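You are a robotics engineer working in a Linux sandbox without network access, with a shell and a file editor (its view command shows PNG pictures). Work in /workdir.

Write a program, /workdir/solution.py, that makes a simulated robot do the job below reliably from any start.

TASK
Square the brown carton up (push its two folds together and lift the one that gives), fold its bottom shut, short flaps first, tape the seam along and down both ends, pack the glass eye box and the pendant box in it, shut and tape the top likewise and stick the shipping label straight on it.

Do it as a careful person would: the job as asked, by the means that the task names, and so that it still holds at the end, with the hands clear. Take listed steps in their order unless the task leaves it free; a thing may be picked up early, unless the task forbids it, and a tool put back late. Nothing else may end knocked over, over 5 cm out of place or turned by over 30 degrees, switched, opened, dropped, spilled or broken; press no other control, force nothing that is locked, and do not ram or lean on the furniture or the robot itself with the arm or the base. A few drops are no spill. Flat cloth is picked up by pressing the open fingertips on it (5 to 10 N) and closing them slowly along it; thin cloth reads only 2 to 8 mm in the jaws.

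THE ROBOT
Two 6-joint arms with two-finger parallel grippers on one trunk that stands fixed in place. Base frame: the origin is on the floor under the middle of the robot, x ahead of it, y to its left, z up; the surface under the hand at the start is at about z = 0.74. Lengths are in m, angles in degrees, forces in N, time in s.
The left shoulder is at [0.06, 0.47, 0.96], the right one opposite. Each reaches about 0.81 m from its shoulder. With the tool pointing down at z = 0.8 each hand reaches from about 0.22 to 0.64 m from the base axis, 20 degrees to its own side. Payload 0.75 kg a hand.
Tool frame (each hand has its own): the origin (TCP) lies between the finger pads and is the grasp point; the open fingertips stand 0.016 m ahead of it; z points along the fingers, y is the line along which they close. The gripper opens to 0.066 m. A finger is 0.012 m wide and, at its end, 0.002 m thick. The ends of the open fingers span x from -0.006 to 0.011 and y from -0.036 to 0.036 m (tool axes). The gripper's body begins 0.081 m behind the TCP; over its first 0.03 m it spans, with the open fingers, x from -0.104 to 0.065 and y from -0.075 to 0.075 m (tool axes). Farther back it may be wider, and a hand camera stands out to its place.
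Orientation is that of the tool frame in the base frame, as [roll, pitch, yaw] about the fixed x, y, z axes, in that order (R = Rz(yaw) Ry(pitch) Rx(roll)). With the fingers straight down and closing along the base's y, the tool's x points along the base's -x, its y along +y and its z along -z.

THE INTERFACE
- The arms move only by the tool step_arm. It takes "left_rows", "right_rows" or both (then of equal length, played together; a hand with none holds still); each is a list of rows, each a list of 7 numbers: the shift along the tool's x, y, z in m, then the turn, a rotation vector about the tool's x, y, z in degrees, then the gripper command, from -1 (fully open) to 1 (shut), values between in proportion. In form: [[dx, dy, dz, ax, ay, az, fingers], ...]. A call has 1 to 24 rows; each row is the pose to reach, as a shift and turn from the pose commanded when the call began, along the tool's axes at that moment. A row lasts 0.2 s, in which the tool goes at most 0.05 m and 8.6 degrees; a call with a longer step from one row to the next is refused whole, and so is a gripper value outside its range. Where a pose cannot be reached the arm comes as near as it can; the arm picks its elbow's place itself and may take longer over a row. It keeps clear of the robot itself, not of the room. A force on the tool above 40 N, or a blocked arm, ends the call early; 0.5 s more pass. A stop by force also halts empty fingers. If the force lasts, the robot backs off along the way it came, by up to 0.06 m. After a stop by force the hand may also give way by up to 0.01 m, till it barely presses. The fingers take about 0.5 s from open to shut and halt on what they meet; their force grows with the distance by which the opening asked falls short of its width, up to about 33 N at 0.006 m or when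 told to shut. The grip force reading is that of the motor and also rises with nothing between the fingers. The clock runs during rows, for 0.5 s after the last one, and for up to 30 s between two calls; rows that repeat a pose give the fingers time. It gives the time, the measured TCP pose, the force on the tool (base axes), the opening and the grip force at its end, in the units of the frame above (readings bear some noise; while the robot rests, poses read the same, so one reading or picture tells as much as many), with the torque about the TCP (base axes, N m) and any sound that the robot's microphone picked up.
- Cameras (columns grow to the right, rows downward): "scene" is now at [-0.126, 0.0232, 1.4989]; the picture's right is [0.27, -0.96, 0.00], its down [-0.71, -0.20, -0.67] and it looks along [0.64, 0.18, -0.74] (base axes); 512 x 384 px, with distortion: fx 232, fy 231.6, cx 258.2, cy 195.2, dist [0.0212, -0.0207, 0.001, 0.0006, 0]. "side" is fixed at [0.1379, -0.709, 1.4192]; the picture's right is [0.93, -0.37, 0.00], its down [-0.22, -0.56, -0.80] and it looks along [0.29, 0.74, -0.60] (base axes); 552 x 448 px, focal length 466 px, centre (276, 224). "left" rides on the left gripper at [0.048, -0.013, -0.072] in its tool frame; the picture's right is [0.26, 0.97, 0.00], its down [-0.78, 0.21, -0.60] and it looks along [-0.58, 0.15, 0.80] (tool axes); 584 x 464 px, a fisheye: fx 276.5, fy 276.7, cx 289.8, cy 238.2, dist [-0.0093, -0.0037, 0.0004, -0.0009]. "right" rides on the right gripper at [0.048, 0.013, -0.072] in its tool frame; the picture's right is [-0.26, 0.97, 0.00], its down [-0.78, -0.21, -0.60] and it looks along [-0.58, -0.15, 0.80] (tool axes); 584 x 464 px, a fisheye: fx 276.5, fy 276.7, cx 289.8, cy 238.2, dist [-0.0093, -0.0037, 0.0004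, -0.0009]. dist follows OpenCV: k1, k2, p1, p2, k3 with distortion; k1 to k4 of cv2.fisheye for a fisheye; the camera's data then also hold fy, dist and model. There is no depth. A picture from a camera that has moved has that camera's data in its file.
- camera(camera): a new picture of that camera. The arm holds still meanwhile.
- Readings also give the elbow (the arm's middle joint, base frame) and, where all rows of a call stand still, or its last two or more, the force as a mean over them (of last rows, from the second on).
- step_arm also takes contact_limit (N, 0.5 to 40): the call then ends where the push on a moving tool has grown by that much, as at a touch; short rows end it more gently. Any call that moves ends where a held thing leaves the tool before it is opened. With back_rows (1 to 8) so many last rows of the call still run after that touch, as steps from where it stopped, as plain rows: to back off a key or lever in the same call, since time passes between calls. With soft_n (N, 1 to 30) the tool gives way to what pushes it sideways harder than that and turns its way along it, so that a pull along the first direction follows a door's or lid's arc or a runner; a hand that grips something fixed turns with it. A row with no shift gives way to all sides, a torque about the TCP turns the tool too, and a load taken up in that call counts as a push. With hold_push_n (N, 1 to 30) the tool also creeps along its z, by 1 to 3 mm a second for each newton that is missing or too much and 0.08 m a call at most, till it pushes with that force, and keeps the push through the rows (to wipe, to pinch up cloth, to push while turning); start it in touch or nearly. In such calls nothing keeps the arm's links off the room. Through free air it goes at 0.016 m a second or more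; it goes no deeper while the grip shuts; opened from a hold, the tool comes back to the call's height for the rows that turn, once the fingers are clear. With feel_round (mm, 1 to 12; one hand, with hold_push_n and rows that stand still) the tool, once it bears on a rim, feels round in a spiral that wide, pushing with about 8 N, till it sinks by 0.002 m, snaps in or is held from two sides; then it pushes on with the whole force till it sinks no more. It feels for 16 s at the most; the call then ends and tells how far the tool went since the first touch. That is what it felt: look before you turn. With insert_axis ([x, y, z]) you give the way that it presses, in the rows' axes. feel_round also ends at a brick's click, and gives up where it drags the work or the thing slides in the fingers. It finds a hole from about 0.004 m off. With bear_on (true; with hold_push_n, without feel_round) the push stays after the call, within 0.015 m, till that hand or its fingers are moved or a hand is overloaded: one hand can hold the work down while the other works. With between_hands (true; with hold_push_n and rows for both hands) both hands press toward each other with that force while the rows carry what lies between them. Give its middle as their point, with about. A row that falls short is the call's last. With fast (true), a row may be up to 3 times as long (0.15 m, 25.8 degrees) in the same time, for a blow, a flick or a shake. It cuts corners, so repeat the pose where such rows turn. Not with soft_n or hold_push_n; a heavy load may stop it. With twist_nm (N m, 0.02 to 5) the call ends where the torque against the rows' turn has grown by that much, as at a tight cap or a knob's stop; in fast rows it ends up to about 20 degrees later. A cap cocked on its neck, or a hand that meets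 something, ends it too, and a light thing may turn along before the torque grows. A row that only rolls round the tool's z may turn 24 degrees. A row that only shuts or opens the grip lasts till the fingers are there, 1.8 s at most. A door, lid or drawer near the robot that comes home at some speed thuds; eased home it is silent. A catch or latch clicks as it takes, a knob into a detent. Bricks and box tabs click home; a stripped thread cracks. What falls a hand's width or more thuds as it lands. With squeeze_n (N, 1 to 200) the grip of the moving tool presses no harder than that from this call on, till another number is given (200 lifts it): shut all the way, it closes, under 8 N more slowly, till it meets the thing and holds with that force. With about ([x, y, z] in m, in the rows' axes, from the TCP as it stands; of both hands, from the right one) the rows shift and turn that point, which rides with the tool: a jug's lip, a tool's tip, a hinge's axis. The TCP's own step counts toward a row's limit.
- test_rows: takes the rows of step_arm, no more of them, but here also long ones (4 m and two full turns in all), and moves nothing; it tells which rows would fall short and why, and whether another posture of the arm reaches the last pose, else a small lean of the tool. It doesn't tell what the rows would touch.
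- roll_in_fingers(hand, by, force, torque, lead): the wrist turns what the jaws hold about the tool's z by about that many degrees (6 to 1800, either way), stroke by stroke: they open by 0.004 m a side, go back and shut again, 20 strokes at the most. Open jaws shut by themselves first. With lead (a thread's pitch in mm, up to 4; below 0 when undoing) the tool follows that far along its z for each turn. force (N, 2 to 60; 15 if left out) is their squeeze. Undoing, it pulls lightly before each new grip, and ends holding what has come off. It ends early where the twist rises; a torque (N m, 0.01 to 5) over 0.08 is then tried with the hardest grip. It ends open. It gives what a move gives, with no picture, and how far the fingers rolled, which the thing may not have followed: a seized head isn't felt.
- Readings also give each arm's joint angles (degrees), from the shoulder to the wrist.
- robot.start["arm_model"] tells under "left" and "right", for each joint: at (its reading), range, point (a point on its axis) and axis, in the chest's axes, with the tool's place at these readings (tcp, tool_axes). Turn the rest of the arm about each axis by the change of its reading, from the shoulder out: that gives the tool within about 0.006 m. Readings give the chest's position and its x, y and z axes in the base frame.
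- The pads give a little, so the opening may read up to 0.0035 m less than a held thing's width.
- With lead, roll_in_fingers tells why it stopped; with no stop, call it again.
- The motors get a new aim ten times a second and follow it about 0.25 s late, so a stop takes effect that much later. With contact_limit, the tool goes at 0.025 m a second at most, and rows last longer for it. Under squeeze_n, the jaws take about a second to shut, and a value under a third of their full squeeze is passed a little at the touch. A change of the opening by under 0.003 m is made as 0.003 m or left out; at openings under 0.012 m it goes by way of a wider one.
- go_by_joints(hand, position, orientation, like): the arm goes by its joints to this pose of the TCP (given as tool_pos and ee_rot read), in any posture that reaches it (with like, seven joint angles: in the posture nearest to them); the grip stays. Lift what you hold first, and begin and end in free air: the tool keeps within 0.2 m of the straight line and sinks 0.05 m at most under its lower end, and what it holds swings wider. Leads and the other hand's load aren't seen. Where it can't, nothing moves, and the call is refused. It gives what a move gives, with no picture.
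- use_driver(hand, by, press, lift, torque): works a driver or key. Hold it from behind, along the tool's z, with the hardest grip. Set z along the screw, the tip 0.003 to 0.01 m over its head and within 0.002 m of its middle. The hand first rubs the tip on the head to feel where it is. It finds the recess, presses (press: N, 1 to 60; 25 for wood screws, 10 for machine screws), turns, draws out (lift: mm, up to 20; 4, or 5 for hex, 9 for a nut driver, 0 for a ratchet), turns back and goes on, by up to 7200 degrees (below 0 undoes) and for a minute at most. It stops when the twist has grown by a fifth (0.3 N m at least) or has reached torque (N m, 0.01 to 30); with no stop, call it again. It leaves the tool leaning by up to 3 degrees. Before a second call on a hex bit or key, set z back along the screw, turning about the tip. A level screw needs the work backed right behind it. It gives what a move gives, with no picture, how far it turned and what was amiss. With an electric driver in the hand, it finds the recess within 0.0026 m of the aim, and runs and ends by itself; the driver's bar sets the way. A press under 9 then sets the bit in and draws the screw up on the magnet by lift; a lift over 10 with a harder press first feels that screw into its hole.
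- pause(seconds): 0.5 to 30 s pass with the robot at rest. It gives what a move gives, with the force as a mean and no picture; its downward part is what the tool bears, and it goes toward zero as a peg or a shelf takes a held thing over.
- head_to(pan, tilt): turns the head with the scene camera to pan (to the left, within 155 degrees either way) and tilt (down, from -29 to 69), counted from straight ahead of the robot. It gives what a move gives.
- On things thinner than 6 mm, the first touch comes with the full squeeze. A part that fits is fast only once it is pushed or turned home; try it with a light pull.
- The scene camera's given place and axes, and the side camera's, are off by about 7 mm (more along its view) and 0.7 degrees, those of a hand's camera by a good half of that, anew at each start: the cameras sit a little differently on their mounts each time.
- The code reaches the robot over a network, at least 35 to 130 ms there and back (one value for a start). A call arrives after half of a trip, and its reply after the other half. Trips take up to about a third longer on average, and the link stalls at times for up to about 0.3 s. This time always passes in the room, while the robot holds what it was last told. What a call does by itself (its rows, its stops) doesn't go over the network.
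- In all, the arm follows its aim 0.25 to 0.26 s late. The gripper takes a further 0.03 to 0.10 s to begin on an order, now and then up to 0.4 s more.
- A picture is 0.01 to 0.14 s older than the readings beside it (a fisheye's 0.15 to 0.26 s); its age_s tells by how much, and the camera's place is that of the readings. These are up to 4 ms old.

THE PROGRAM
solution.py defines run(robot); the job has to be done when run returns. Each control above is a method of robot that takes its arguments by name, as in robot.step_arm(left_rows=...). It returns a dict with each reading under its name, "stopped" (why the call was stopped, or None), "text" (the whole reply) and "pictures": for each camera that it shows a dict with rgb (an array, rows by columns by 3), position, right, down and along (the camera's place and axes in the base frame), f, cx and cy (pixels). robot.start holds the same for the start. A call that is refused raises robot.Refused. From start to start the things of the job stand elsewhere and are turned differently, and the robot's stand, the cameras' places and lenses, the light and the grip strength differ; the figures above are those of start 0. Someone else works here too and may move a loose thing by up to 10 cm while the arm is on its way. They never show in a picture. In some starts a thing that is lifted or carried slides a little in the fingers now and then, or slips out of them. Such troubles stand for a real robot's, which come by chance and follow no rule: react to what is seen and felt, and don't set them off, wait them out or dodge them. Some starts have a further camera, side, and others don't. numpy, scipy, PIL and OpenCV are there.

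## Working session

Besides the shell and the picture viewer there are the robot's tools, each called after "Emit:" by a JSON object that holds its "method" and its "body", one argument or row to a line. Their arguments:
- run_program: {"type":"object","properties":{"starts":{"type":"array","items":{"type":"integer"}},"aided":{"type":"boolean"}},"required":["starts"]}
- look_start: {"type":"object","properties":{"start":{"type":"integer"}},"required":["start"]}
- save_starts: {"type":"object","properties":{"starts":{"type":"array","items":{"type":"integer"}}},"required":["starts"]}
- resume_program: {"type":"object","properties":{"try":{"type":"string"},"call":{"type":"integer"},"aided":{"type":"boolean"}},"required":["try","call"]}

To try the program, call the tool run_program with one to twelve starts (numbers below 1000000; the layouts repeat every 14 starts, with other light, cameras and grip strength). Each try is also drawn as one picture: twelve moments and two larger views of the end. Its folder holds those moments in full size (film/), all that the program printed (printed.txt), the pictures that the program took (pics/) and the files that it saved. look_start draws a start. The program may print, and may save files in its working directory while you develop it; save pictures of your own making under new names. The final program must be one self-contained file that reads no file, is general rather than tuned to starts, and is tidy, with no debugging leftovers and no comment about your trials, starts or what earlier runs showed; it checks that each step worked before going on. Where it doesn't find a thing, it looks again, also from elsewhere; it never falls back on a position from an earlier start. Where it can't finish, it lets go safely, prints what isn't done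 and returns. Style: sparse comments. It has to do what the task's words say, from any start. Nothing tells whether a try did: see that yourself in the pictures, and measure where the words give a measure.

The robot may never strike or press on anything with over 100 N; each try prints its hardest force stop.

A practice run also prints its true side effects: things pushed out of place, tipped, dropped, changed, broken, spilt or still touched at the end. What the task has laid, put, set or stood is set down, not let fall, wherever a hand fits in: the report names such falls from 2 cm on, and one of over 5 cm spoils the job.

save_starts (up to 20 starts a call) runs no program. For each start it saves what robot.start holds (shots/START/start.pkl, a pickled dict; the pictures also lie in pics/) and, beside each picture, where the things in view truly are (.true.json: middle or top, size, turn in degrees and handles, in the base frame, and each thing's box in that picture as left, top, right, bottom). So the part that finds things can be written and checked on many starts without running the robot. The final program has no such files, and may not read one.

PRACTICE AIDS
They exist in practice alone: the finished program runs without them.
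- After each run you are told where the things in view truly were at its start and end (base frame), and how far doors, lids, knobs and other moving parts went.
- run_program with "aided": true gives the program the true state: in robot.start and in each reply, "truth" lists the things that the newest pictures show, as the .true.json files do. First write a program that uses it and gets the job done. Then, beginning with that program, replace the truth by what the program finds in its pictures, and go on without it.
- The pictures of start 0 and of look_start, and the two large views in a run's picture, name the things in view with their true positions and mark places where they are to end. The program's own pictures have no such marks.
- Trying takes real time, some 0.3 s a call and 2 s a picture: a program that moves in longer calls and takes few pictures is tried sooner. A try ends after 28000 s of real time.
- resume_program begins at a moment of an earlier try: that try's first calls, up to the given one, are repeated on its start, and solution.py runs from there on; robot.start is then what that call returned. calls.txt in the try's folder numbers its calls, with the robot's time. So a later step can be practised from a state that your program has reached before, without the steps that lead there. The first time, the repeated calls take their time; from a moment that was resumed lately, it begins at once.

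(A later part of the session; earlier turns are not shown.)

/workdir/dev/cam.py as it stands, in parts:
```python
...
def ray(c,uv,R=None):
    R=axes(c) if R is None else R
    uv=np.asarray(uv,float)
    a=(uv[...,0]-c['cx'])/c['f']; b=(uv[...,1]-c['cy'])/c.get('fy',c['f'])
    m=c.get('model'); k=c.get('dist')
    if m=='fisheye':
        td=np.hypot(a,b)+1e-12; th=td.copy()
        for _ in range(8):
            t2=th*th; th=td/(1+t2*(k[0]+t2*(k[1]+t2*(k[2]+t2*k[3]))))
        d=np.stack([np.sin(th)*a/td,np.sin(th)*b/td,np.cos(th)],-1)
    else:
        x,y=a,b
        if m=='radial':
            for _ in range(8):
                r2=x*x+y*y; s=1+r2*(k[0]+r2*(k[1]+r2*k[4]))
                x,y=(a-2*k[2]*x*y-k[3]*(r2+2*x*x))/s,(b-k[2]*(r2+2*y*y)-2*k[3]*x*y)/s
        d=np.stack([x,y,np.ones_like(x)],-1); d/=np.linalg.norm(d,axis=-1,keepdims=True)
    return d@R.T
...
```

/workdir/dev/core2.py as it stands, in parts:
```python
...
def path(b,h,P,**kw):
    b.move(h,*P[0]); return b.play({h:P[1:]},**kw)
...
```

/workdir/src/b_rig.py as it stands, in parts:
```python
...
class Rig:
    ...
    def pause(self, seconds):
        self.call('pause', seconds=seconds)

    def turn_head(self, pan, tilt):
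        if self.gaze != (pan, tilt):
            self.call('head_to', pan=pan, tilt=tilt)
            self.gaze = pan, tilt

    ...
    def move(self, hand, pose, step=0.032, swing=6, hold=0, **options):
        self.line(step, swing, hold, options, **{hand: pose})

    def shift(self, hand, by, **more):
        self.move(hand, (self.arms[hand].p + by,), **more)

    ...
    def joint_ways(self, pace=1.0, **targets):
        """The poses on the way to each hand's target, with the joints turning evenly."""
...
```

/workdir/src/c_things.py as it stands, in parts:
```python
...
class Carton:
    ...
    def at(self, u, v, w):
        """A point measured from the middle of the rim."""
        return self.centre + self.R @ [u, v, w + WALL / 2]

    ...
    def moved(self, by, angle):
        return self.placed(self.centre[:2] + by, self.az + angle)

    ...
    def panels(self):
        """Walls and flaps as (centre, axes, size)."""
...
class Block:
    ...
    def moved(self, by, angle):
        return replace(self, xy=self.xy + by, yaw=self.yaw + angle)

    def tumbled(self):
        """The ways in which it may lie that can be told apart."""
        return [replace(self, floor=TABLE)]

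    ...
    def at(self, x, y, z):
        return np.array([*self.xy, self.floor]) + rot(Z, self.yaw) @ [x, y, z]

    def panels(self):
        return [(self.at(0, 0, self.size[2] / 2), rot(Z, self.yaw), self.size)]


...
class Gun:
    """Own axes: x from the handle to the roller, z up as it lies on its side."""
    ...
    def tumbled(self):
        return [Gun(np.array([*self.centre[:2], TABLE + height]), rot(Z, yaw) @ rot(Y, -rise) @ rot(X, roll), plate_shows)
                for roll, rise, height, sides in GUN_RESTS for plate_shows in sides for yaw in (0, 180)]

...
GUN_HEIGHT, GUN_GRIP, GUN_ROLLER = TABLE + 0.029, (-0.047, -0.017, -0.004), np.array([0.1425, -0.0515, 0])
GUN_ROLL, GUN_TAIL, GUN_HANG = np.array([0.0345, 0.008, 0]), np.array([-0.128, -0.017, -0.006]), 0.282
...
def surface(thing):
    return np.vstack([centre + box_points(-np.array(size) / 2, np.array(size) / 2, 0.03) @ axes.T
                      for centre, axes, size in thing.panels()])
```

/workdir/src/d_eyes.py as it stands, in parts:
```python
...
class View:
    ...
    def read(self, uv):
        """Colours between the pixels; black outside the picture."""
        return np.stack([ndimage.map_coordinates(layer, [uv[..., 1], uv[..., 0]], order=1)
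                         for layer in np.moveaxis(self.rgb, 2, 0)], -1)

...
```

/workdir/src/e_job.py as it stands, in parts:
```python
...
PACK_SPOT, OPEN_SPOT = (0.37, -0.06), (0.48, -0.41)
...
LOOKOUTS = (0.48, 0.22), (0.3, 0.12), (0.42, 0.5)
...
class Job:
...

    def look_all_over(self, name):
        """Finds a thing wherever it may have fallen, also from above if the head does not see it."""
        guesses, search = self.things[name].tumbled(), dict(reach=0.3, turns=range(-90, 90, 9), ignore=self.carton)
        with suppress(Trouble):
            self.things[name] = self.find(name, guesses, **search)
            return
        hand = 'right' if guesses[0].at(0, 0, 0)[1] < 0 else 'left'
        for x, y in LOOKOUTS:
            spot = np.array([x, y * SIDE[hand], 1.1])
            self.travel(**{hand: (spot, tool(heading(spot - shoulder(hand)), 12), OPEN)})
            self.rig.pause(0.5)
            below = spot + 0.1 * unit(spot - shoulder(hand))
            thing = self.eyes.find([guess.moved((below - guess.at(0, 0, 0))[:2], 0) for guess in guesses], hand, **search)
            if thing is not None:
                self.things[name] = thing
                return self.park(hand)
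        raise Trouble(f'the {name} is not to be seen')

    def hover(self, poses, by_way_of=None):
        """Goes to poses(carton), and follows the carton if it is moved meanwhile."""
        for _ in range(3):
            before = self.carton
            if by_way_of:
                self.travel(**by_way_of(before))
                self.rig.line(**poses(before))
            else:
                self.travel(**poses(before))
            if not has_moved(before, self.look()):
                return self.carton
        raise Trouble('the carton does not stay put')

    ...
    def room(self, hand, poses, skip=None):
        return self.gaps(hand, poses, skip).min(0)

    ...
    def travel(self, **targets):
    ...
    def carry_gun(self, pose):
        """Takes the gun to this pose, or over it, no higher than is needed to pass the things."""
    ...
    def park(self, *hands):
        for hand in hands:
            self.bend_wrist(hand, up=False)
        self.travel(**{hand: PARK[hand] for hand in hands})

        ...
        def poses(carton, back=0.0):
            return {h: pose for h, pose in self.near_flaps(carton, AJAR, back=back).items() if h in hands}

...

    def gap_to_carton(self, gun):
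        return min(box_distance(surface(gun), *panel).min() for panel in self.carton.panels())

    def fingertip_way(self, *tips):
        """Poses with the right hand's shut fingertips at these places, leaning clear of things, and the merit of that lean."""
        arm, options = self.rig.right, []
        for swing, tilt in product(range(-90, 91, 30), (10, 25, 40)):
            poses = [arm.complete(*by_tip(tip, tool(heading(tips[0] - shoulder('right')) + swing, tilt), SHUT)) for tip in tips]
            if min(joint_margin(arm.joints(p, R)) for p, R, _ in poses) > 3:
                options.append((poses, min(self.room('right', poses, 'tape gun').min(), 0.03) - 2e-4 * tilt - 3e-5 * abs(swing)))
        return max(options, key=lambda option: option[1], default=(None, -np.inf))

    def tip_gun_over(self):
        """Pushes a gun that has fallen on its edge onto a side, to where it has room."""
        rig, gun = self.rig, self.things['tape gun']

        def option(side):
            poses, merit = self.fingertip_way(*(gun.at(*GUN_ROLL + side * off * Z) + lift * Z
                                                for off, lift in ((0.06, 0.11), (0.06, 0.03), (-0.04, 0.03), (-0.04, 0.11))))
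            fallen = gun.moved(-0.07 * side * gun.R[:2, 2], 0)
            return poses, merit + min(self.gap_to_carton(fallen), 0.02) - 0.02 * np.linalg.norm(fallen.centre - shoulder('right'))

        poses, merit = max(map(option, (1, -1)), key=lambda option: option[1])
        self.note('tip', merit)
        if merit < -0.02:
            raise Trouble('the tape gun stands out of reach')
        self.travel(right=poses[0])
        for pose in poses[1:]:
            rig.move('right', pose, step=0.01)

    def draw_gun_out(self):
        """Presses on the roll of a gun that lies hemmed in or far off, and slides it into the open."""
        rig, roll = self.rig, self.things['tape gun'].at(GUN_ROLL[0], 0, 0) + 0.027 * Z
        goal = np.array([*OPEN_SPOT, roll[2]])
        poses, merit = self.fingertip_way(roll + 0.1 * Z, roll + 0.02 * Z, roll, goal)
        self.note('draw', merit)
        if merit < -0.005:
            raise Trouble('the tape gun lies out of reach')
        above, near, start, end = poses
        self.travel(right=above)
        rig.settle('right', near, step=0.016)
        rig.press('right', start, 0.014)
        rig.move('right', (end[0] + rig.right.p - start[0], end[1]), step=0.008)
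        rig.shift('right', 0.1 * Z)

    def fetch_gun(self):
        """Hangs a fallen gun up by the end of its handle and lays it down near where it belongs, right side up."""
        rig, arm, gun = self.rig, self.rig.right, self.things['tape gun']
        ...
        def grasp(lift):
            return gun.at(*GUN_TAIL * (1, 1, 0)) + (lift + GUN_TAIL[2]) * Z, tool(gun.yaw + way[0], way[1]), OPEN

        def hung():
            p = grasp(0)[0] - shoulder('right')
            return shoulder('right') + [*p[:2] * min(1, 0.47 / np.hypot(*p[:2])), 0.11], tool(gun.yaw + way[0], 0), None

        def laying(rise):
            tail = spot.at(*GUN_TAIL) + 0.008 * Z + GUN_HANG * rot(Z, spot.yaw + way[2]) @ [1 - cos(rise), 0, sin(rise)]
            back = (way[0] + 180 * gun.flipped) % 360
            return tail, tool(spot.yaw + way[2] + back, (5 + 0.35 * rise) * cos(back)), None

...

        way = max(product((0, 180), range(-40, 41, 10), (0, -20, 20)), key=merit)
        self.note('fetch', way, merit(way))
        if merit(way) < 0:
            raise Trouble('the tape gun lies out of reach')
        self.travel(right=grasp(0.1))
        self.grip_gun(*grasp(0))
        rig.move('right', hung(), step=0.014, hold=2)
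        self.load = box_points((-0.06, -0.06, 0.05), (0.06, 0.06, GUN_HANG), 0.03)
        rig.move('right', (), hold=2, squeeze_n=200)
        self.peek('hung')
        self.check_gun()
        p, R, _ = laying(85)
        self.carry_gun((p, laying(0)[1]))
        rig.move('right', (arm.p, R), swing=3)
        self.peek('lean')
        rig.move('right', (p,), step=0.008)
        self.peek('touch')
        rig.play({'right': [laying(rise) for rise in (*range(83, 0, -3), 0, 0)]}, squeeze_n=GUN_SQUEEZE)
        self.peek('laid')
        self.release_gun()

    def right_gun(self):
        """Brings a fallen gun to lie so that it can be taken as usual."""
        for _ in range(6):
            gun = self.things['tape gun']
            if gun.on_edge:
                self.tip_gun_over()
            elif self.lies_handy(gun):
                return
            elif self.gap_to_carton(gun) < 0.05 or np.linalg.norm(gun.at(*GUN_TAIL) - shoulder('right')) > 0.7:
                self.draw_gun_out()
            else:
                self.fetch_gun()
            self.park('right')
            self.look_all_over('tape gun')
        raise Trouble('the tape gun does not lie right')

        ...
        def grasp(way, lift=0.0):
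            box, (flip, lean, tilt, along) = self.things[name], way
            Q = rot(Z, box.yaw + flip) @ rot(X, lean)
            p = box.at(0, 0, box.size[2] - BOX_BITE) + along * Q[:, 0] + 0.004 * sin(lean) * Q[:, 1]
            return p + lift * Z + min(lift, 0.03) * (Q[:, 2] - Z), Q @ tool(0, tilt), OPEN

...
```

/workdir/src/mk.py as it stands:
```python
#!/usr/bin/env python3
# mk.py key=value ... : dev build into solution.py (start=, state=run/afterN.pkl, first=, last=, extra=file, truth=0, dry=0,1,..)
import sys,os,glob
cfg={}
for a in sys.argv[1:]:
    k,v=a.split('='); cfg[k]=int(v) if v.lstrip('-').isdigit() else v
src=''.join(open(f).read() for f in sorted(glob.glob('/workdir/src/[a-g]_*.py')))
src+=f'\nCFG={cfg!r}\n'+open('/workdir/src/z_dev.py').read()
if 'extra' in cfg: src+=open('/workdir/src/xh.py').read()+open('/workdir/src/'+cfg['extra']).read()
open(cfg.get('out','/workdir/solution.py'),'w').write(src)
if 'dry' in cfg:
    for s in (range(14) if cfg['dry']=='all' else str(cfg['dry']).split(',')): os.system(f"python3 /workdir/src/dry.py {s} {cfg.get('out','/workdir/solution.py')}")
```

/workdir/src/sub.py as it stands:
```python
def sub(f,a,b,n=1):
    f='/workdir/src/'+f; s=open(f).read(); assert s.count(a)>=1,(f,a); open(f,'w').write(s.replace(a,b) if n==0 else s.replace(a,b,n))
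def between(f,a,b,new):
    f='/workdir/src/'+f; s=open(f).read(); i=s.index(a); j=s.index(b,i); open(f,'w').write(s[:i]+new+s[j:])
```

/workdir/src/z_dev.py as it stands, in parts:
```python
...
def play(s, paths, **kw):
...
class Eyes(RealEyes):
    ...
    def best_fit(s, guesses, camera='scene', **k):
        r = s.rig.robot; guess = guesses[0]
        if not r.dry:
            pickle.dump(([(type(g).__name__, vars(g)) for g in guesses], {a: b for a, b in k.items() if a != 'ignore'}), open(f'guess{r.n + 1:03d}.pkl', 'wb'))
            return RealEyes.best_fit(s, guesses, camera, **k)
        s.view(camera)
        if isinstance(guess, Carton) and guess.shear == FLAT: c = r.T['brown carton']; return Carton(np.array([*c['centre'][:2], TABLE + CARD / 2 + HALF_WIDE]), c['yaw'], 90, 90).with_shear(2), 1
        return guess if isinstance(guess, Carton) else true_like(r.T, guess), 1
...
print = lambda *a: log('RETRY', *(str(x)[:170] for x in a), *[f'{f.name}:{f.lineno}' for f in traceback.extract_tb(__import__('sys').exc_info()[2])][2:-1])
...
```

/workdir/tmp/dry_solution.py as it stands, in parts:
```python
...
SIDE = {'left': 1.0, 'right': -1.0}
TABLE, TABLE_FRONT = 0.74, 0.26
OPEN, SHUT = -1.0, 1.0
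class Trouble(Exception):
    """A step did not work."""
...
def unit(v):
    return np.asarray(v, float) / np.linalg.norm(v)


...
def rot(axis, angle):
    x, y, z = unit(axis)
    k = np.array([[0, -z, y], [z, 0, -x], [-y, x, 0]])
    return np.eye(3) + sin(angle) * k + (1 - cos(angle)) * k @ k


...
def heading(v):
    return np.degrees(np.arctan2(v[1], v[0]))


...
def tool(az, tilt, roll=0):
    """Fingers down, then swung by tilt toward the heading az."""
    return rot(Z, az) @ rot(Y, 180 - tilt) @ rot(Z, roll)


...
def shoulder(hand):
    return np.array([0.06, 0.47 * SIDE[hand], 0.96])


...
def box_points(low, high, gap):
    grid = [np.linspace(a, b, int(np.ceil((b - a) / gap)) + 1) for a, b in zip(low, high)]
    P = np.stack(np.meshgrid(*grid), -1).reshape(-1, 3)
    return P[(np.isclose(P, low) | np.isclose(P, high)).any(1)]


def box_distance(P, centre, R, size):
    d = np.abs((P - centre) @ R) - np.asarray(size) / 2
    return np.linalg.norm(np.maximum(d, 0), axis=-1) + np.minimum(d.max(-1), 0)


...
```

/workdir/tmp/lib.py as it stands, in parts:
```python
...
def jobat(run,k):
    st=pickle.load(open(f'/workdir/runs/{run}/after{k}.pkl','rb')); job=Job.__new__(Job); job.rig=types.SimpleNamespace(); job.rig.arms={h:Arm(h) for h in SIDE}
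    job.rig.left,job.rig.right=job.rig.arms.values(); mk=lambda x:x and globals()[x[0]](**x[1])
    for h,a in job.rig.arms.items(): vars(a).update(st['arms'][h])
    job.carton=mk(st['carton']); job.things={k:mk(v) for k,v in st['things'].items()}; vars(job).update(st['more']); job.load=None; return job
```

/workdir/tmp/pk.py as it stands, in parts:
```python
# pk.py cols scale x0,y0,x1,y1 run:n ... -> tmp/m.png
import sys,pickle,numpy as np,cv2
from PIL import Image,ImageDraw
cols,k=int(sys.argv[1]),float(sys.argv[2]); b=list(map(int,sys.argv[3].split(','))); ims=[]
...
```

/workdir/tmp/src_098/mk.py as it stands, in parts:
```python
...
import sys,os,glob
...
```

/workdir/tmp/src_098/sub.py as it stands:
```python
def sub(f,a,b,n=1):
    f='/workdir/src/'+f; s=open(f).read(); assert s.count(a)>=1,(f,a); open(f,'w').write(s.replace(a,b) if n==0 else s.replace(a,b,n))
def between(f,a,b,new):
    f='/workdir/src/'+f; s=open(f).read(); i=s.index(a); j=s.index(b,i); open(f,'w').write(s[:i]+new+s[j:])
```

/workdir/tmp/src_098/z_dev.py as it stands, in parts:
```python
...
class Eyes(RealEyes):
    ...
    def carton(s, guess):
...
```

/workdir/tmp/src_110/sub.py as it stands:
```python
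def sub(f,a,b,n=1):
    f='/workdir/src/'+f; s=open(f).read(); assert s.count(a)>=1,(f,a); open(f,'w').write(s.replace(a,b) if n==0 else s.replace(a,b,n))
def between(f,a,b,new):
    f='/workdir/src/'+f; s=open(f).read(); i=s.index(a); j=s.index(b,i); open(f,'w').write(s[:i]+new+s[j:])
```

```bash
cd /workdir; cat > gl <<'E'
#!/bin/bash
N=${N:-70} W=150 /workdir/lg 'FAULT|RETRY|ERROR|RECOV|LOST|NOTE (fetch|tip|draw)|SEE [0-9]+ [sr] q\S+ Gun' | sed -E 's/brown car\S+ //; s/red tape/gun/; s/glass eye\S+ //; s/pendant b\S+ //; s/\(the readings.*//; s/(\.[0-9]{3})[0-9]+/\1/' | awk '/SEE/{if(p)next; p=1; print; next} {p=0; print}'
E
chmod +x gl; ./gl
```

```text
/workdir/runs/125_start43/
FAULT 319 bring_gun 2 gun (789,-358,767)y175t176
  SEE 326 s q0.70/0.54 Gun FLIPPED (793,-359,769) y177 | e4,-1 a1.8
  NOTE draw 0.021
  SEE 341 s q0.72/0.50 Gun FLIPPED (526,-408,769) y178 | e4,0 a2.0
  NOTE fetch (180, 10, 0) 29.5
  SEE 361 s q0.79/0.90 Gun (474,-382,769) y0 | e6,0 a0.3
RETRY stopped in row 8 (right hand): the held thing left the tool; the commanded pose is now the measured one carry_gun:1104 faulty:2257 play:2090
  SEE 384 s q0.76/0.85 Gun (558,-433,769) y27 | e5,0 a1.1
RECOVERED 1 408 (386,-76,877) az-42.7 sh87.1 L94 R96 F85 K90
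  SEE 410 r q0.79/0.50 Gun (584,-383,769) y0 | e2,-3 a0.3
FAULT 426 bring_gun 2 gun (585,-232,789)y-108t90
  SEE 432 s q0.37/0.35 Gun EDGE (589,-235,789) y-106 | e4,-3 a1.6
  NOTE tip 0.033
  SEE 441 s q0.57/0.44 Gun EDGE (654,-248,789) y-86 | e6,-2 a0.1
  NOTE tip 0.033
  SEE 449 s q0.45/0.35 Gun (492,-263,769) y-47 | e-27,-20 a59.1
  NOTE draw 0.027
  SEE 458 s q0.65/0.68 Gun (493,-360,769) y-104 | e3,-3 a2.0
  NOTE fetch (0, -20, 0) 29.0
RETRY the right hand cannot reach [ 0.48  -0.253  1.24 ] right_gun:1702 fetch_gun:1682 carry_gun:1104 faulty:2257 play:2090 play:293
  SEE 474 s q0.58/0.81 Gun EDGE (714,-415,789) y120 | e224,-58 a226.5
  NOTE tip 0.032
  SEE 484 s q0.43/0.48 Gun EDGE (640,-448,789) y139 | e3,-1 a0.6
  NOTE tip 0.036
  SEE 492 s q0.31/0.32 Gun EDGE (599,-502,789) y163 | e5,-3 a0.8
  NOTE tip 0.036
  SEE 500 s q0.47/0.29 Gun FLIPPED (565,-636,769) y-157 | e-29,-137 a-319.3
  NOTE fetch (180, 30, 0) 28.5
  SEE 522 s q0.79/0.90 Gun (479,-382,769) y0 | e7,0 a0.4
RECOVERED 1 542 (387,-76,877) az-42.5 sh87.0 L94 R96 F82 K89
  SEE 544 r q0.80/0.50 Gun (588,-386,769) y-0 | e3,-3 a0.9
RECOVERED 0 582 (387,-76,877) az-42.5 sh87.0 L94 R96 F81 K87
  SEE 584 r q0.80/0.51 Gun (583,-382,769) y1 | e3,-3 a0.7
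FAULT 604 bring_gun 3 gun (773,-363,768)y-175t174
  SEE 611 s q0.71/0.56 Gun FLIPPED (780,-368,769) y-174 | e7,-5 a1.1
  NOTE draw 0.021
  SEE 626 s q0.79/0.53 Gun FLIPPED (523,-411,769) y-176 | e4,-1 a0.1
  NOTE fetch (180, 10, 0) 29.5
RETRY stopped in row 24 (right hand): the held thing left the tool; the commanded pose is now the measured one right_gun:1702 fetch_gun:1676 move:322 
  SEE 642 s q0.48/0.35 Gun EDGE (498,-314,789) y-101 | e5,-3 a-0.4
  NOTE tip 0.036
  SEE 651 s q0.56/0.44 Gun EDGE (566,-321,789) y-76 | e5,-2 a0.8
  NOTE tip 0.035
  SEE 659 s q0.58/0.42 Gun EDGE (634,-298,789) y-55 | e5,0 a1.5
  NOTE tip 0.034
  SEE 668 s q0.50/0.41 Gun FLIPPED (842,-283,769) y-23 | e213,15 a34.1
  NOTE draw -inf
RETRY the tape gun lies out of reach right_gun:1700
  SEE 673 s q0.51/0.39 Gun FLIPPED (842,-284,769) y-21 | e213,14 a35.8
  NOTE draw -inf
RETRY the tape gun lies out of reach right_gun:1700
  SEE 679 s q0.51/0.37 Gun FLIPPED (837,-284,769) y-14 | e208,14 a43.1
  NOTE draw -inf
RETRY the tape gun lies out of reach right_gun:1700
  SEE 685 s q0.52/0.34 Gun FLIPPED (835,-284,769) y-14 | e206,14 a42.7
  NOTE draw -inf
RETRY the tape gun lies out of reach right_gun:1700
LOST
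```

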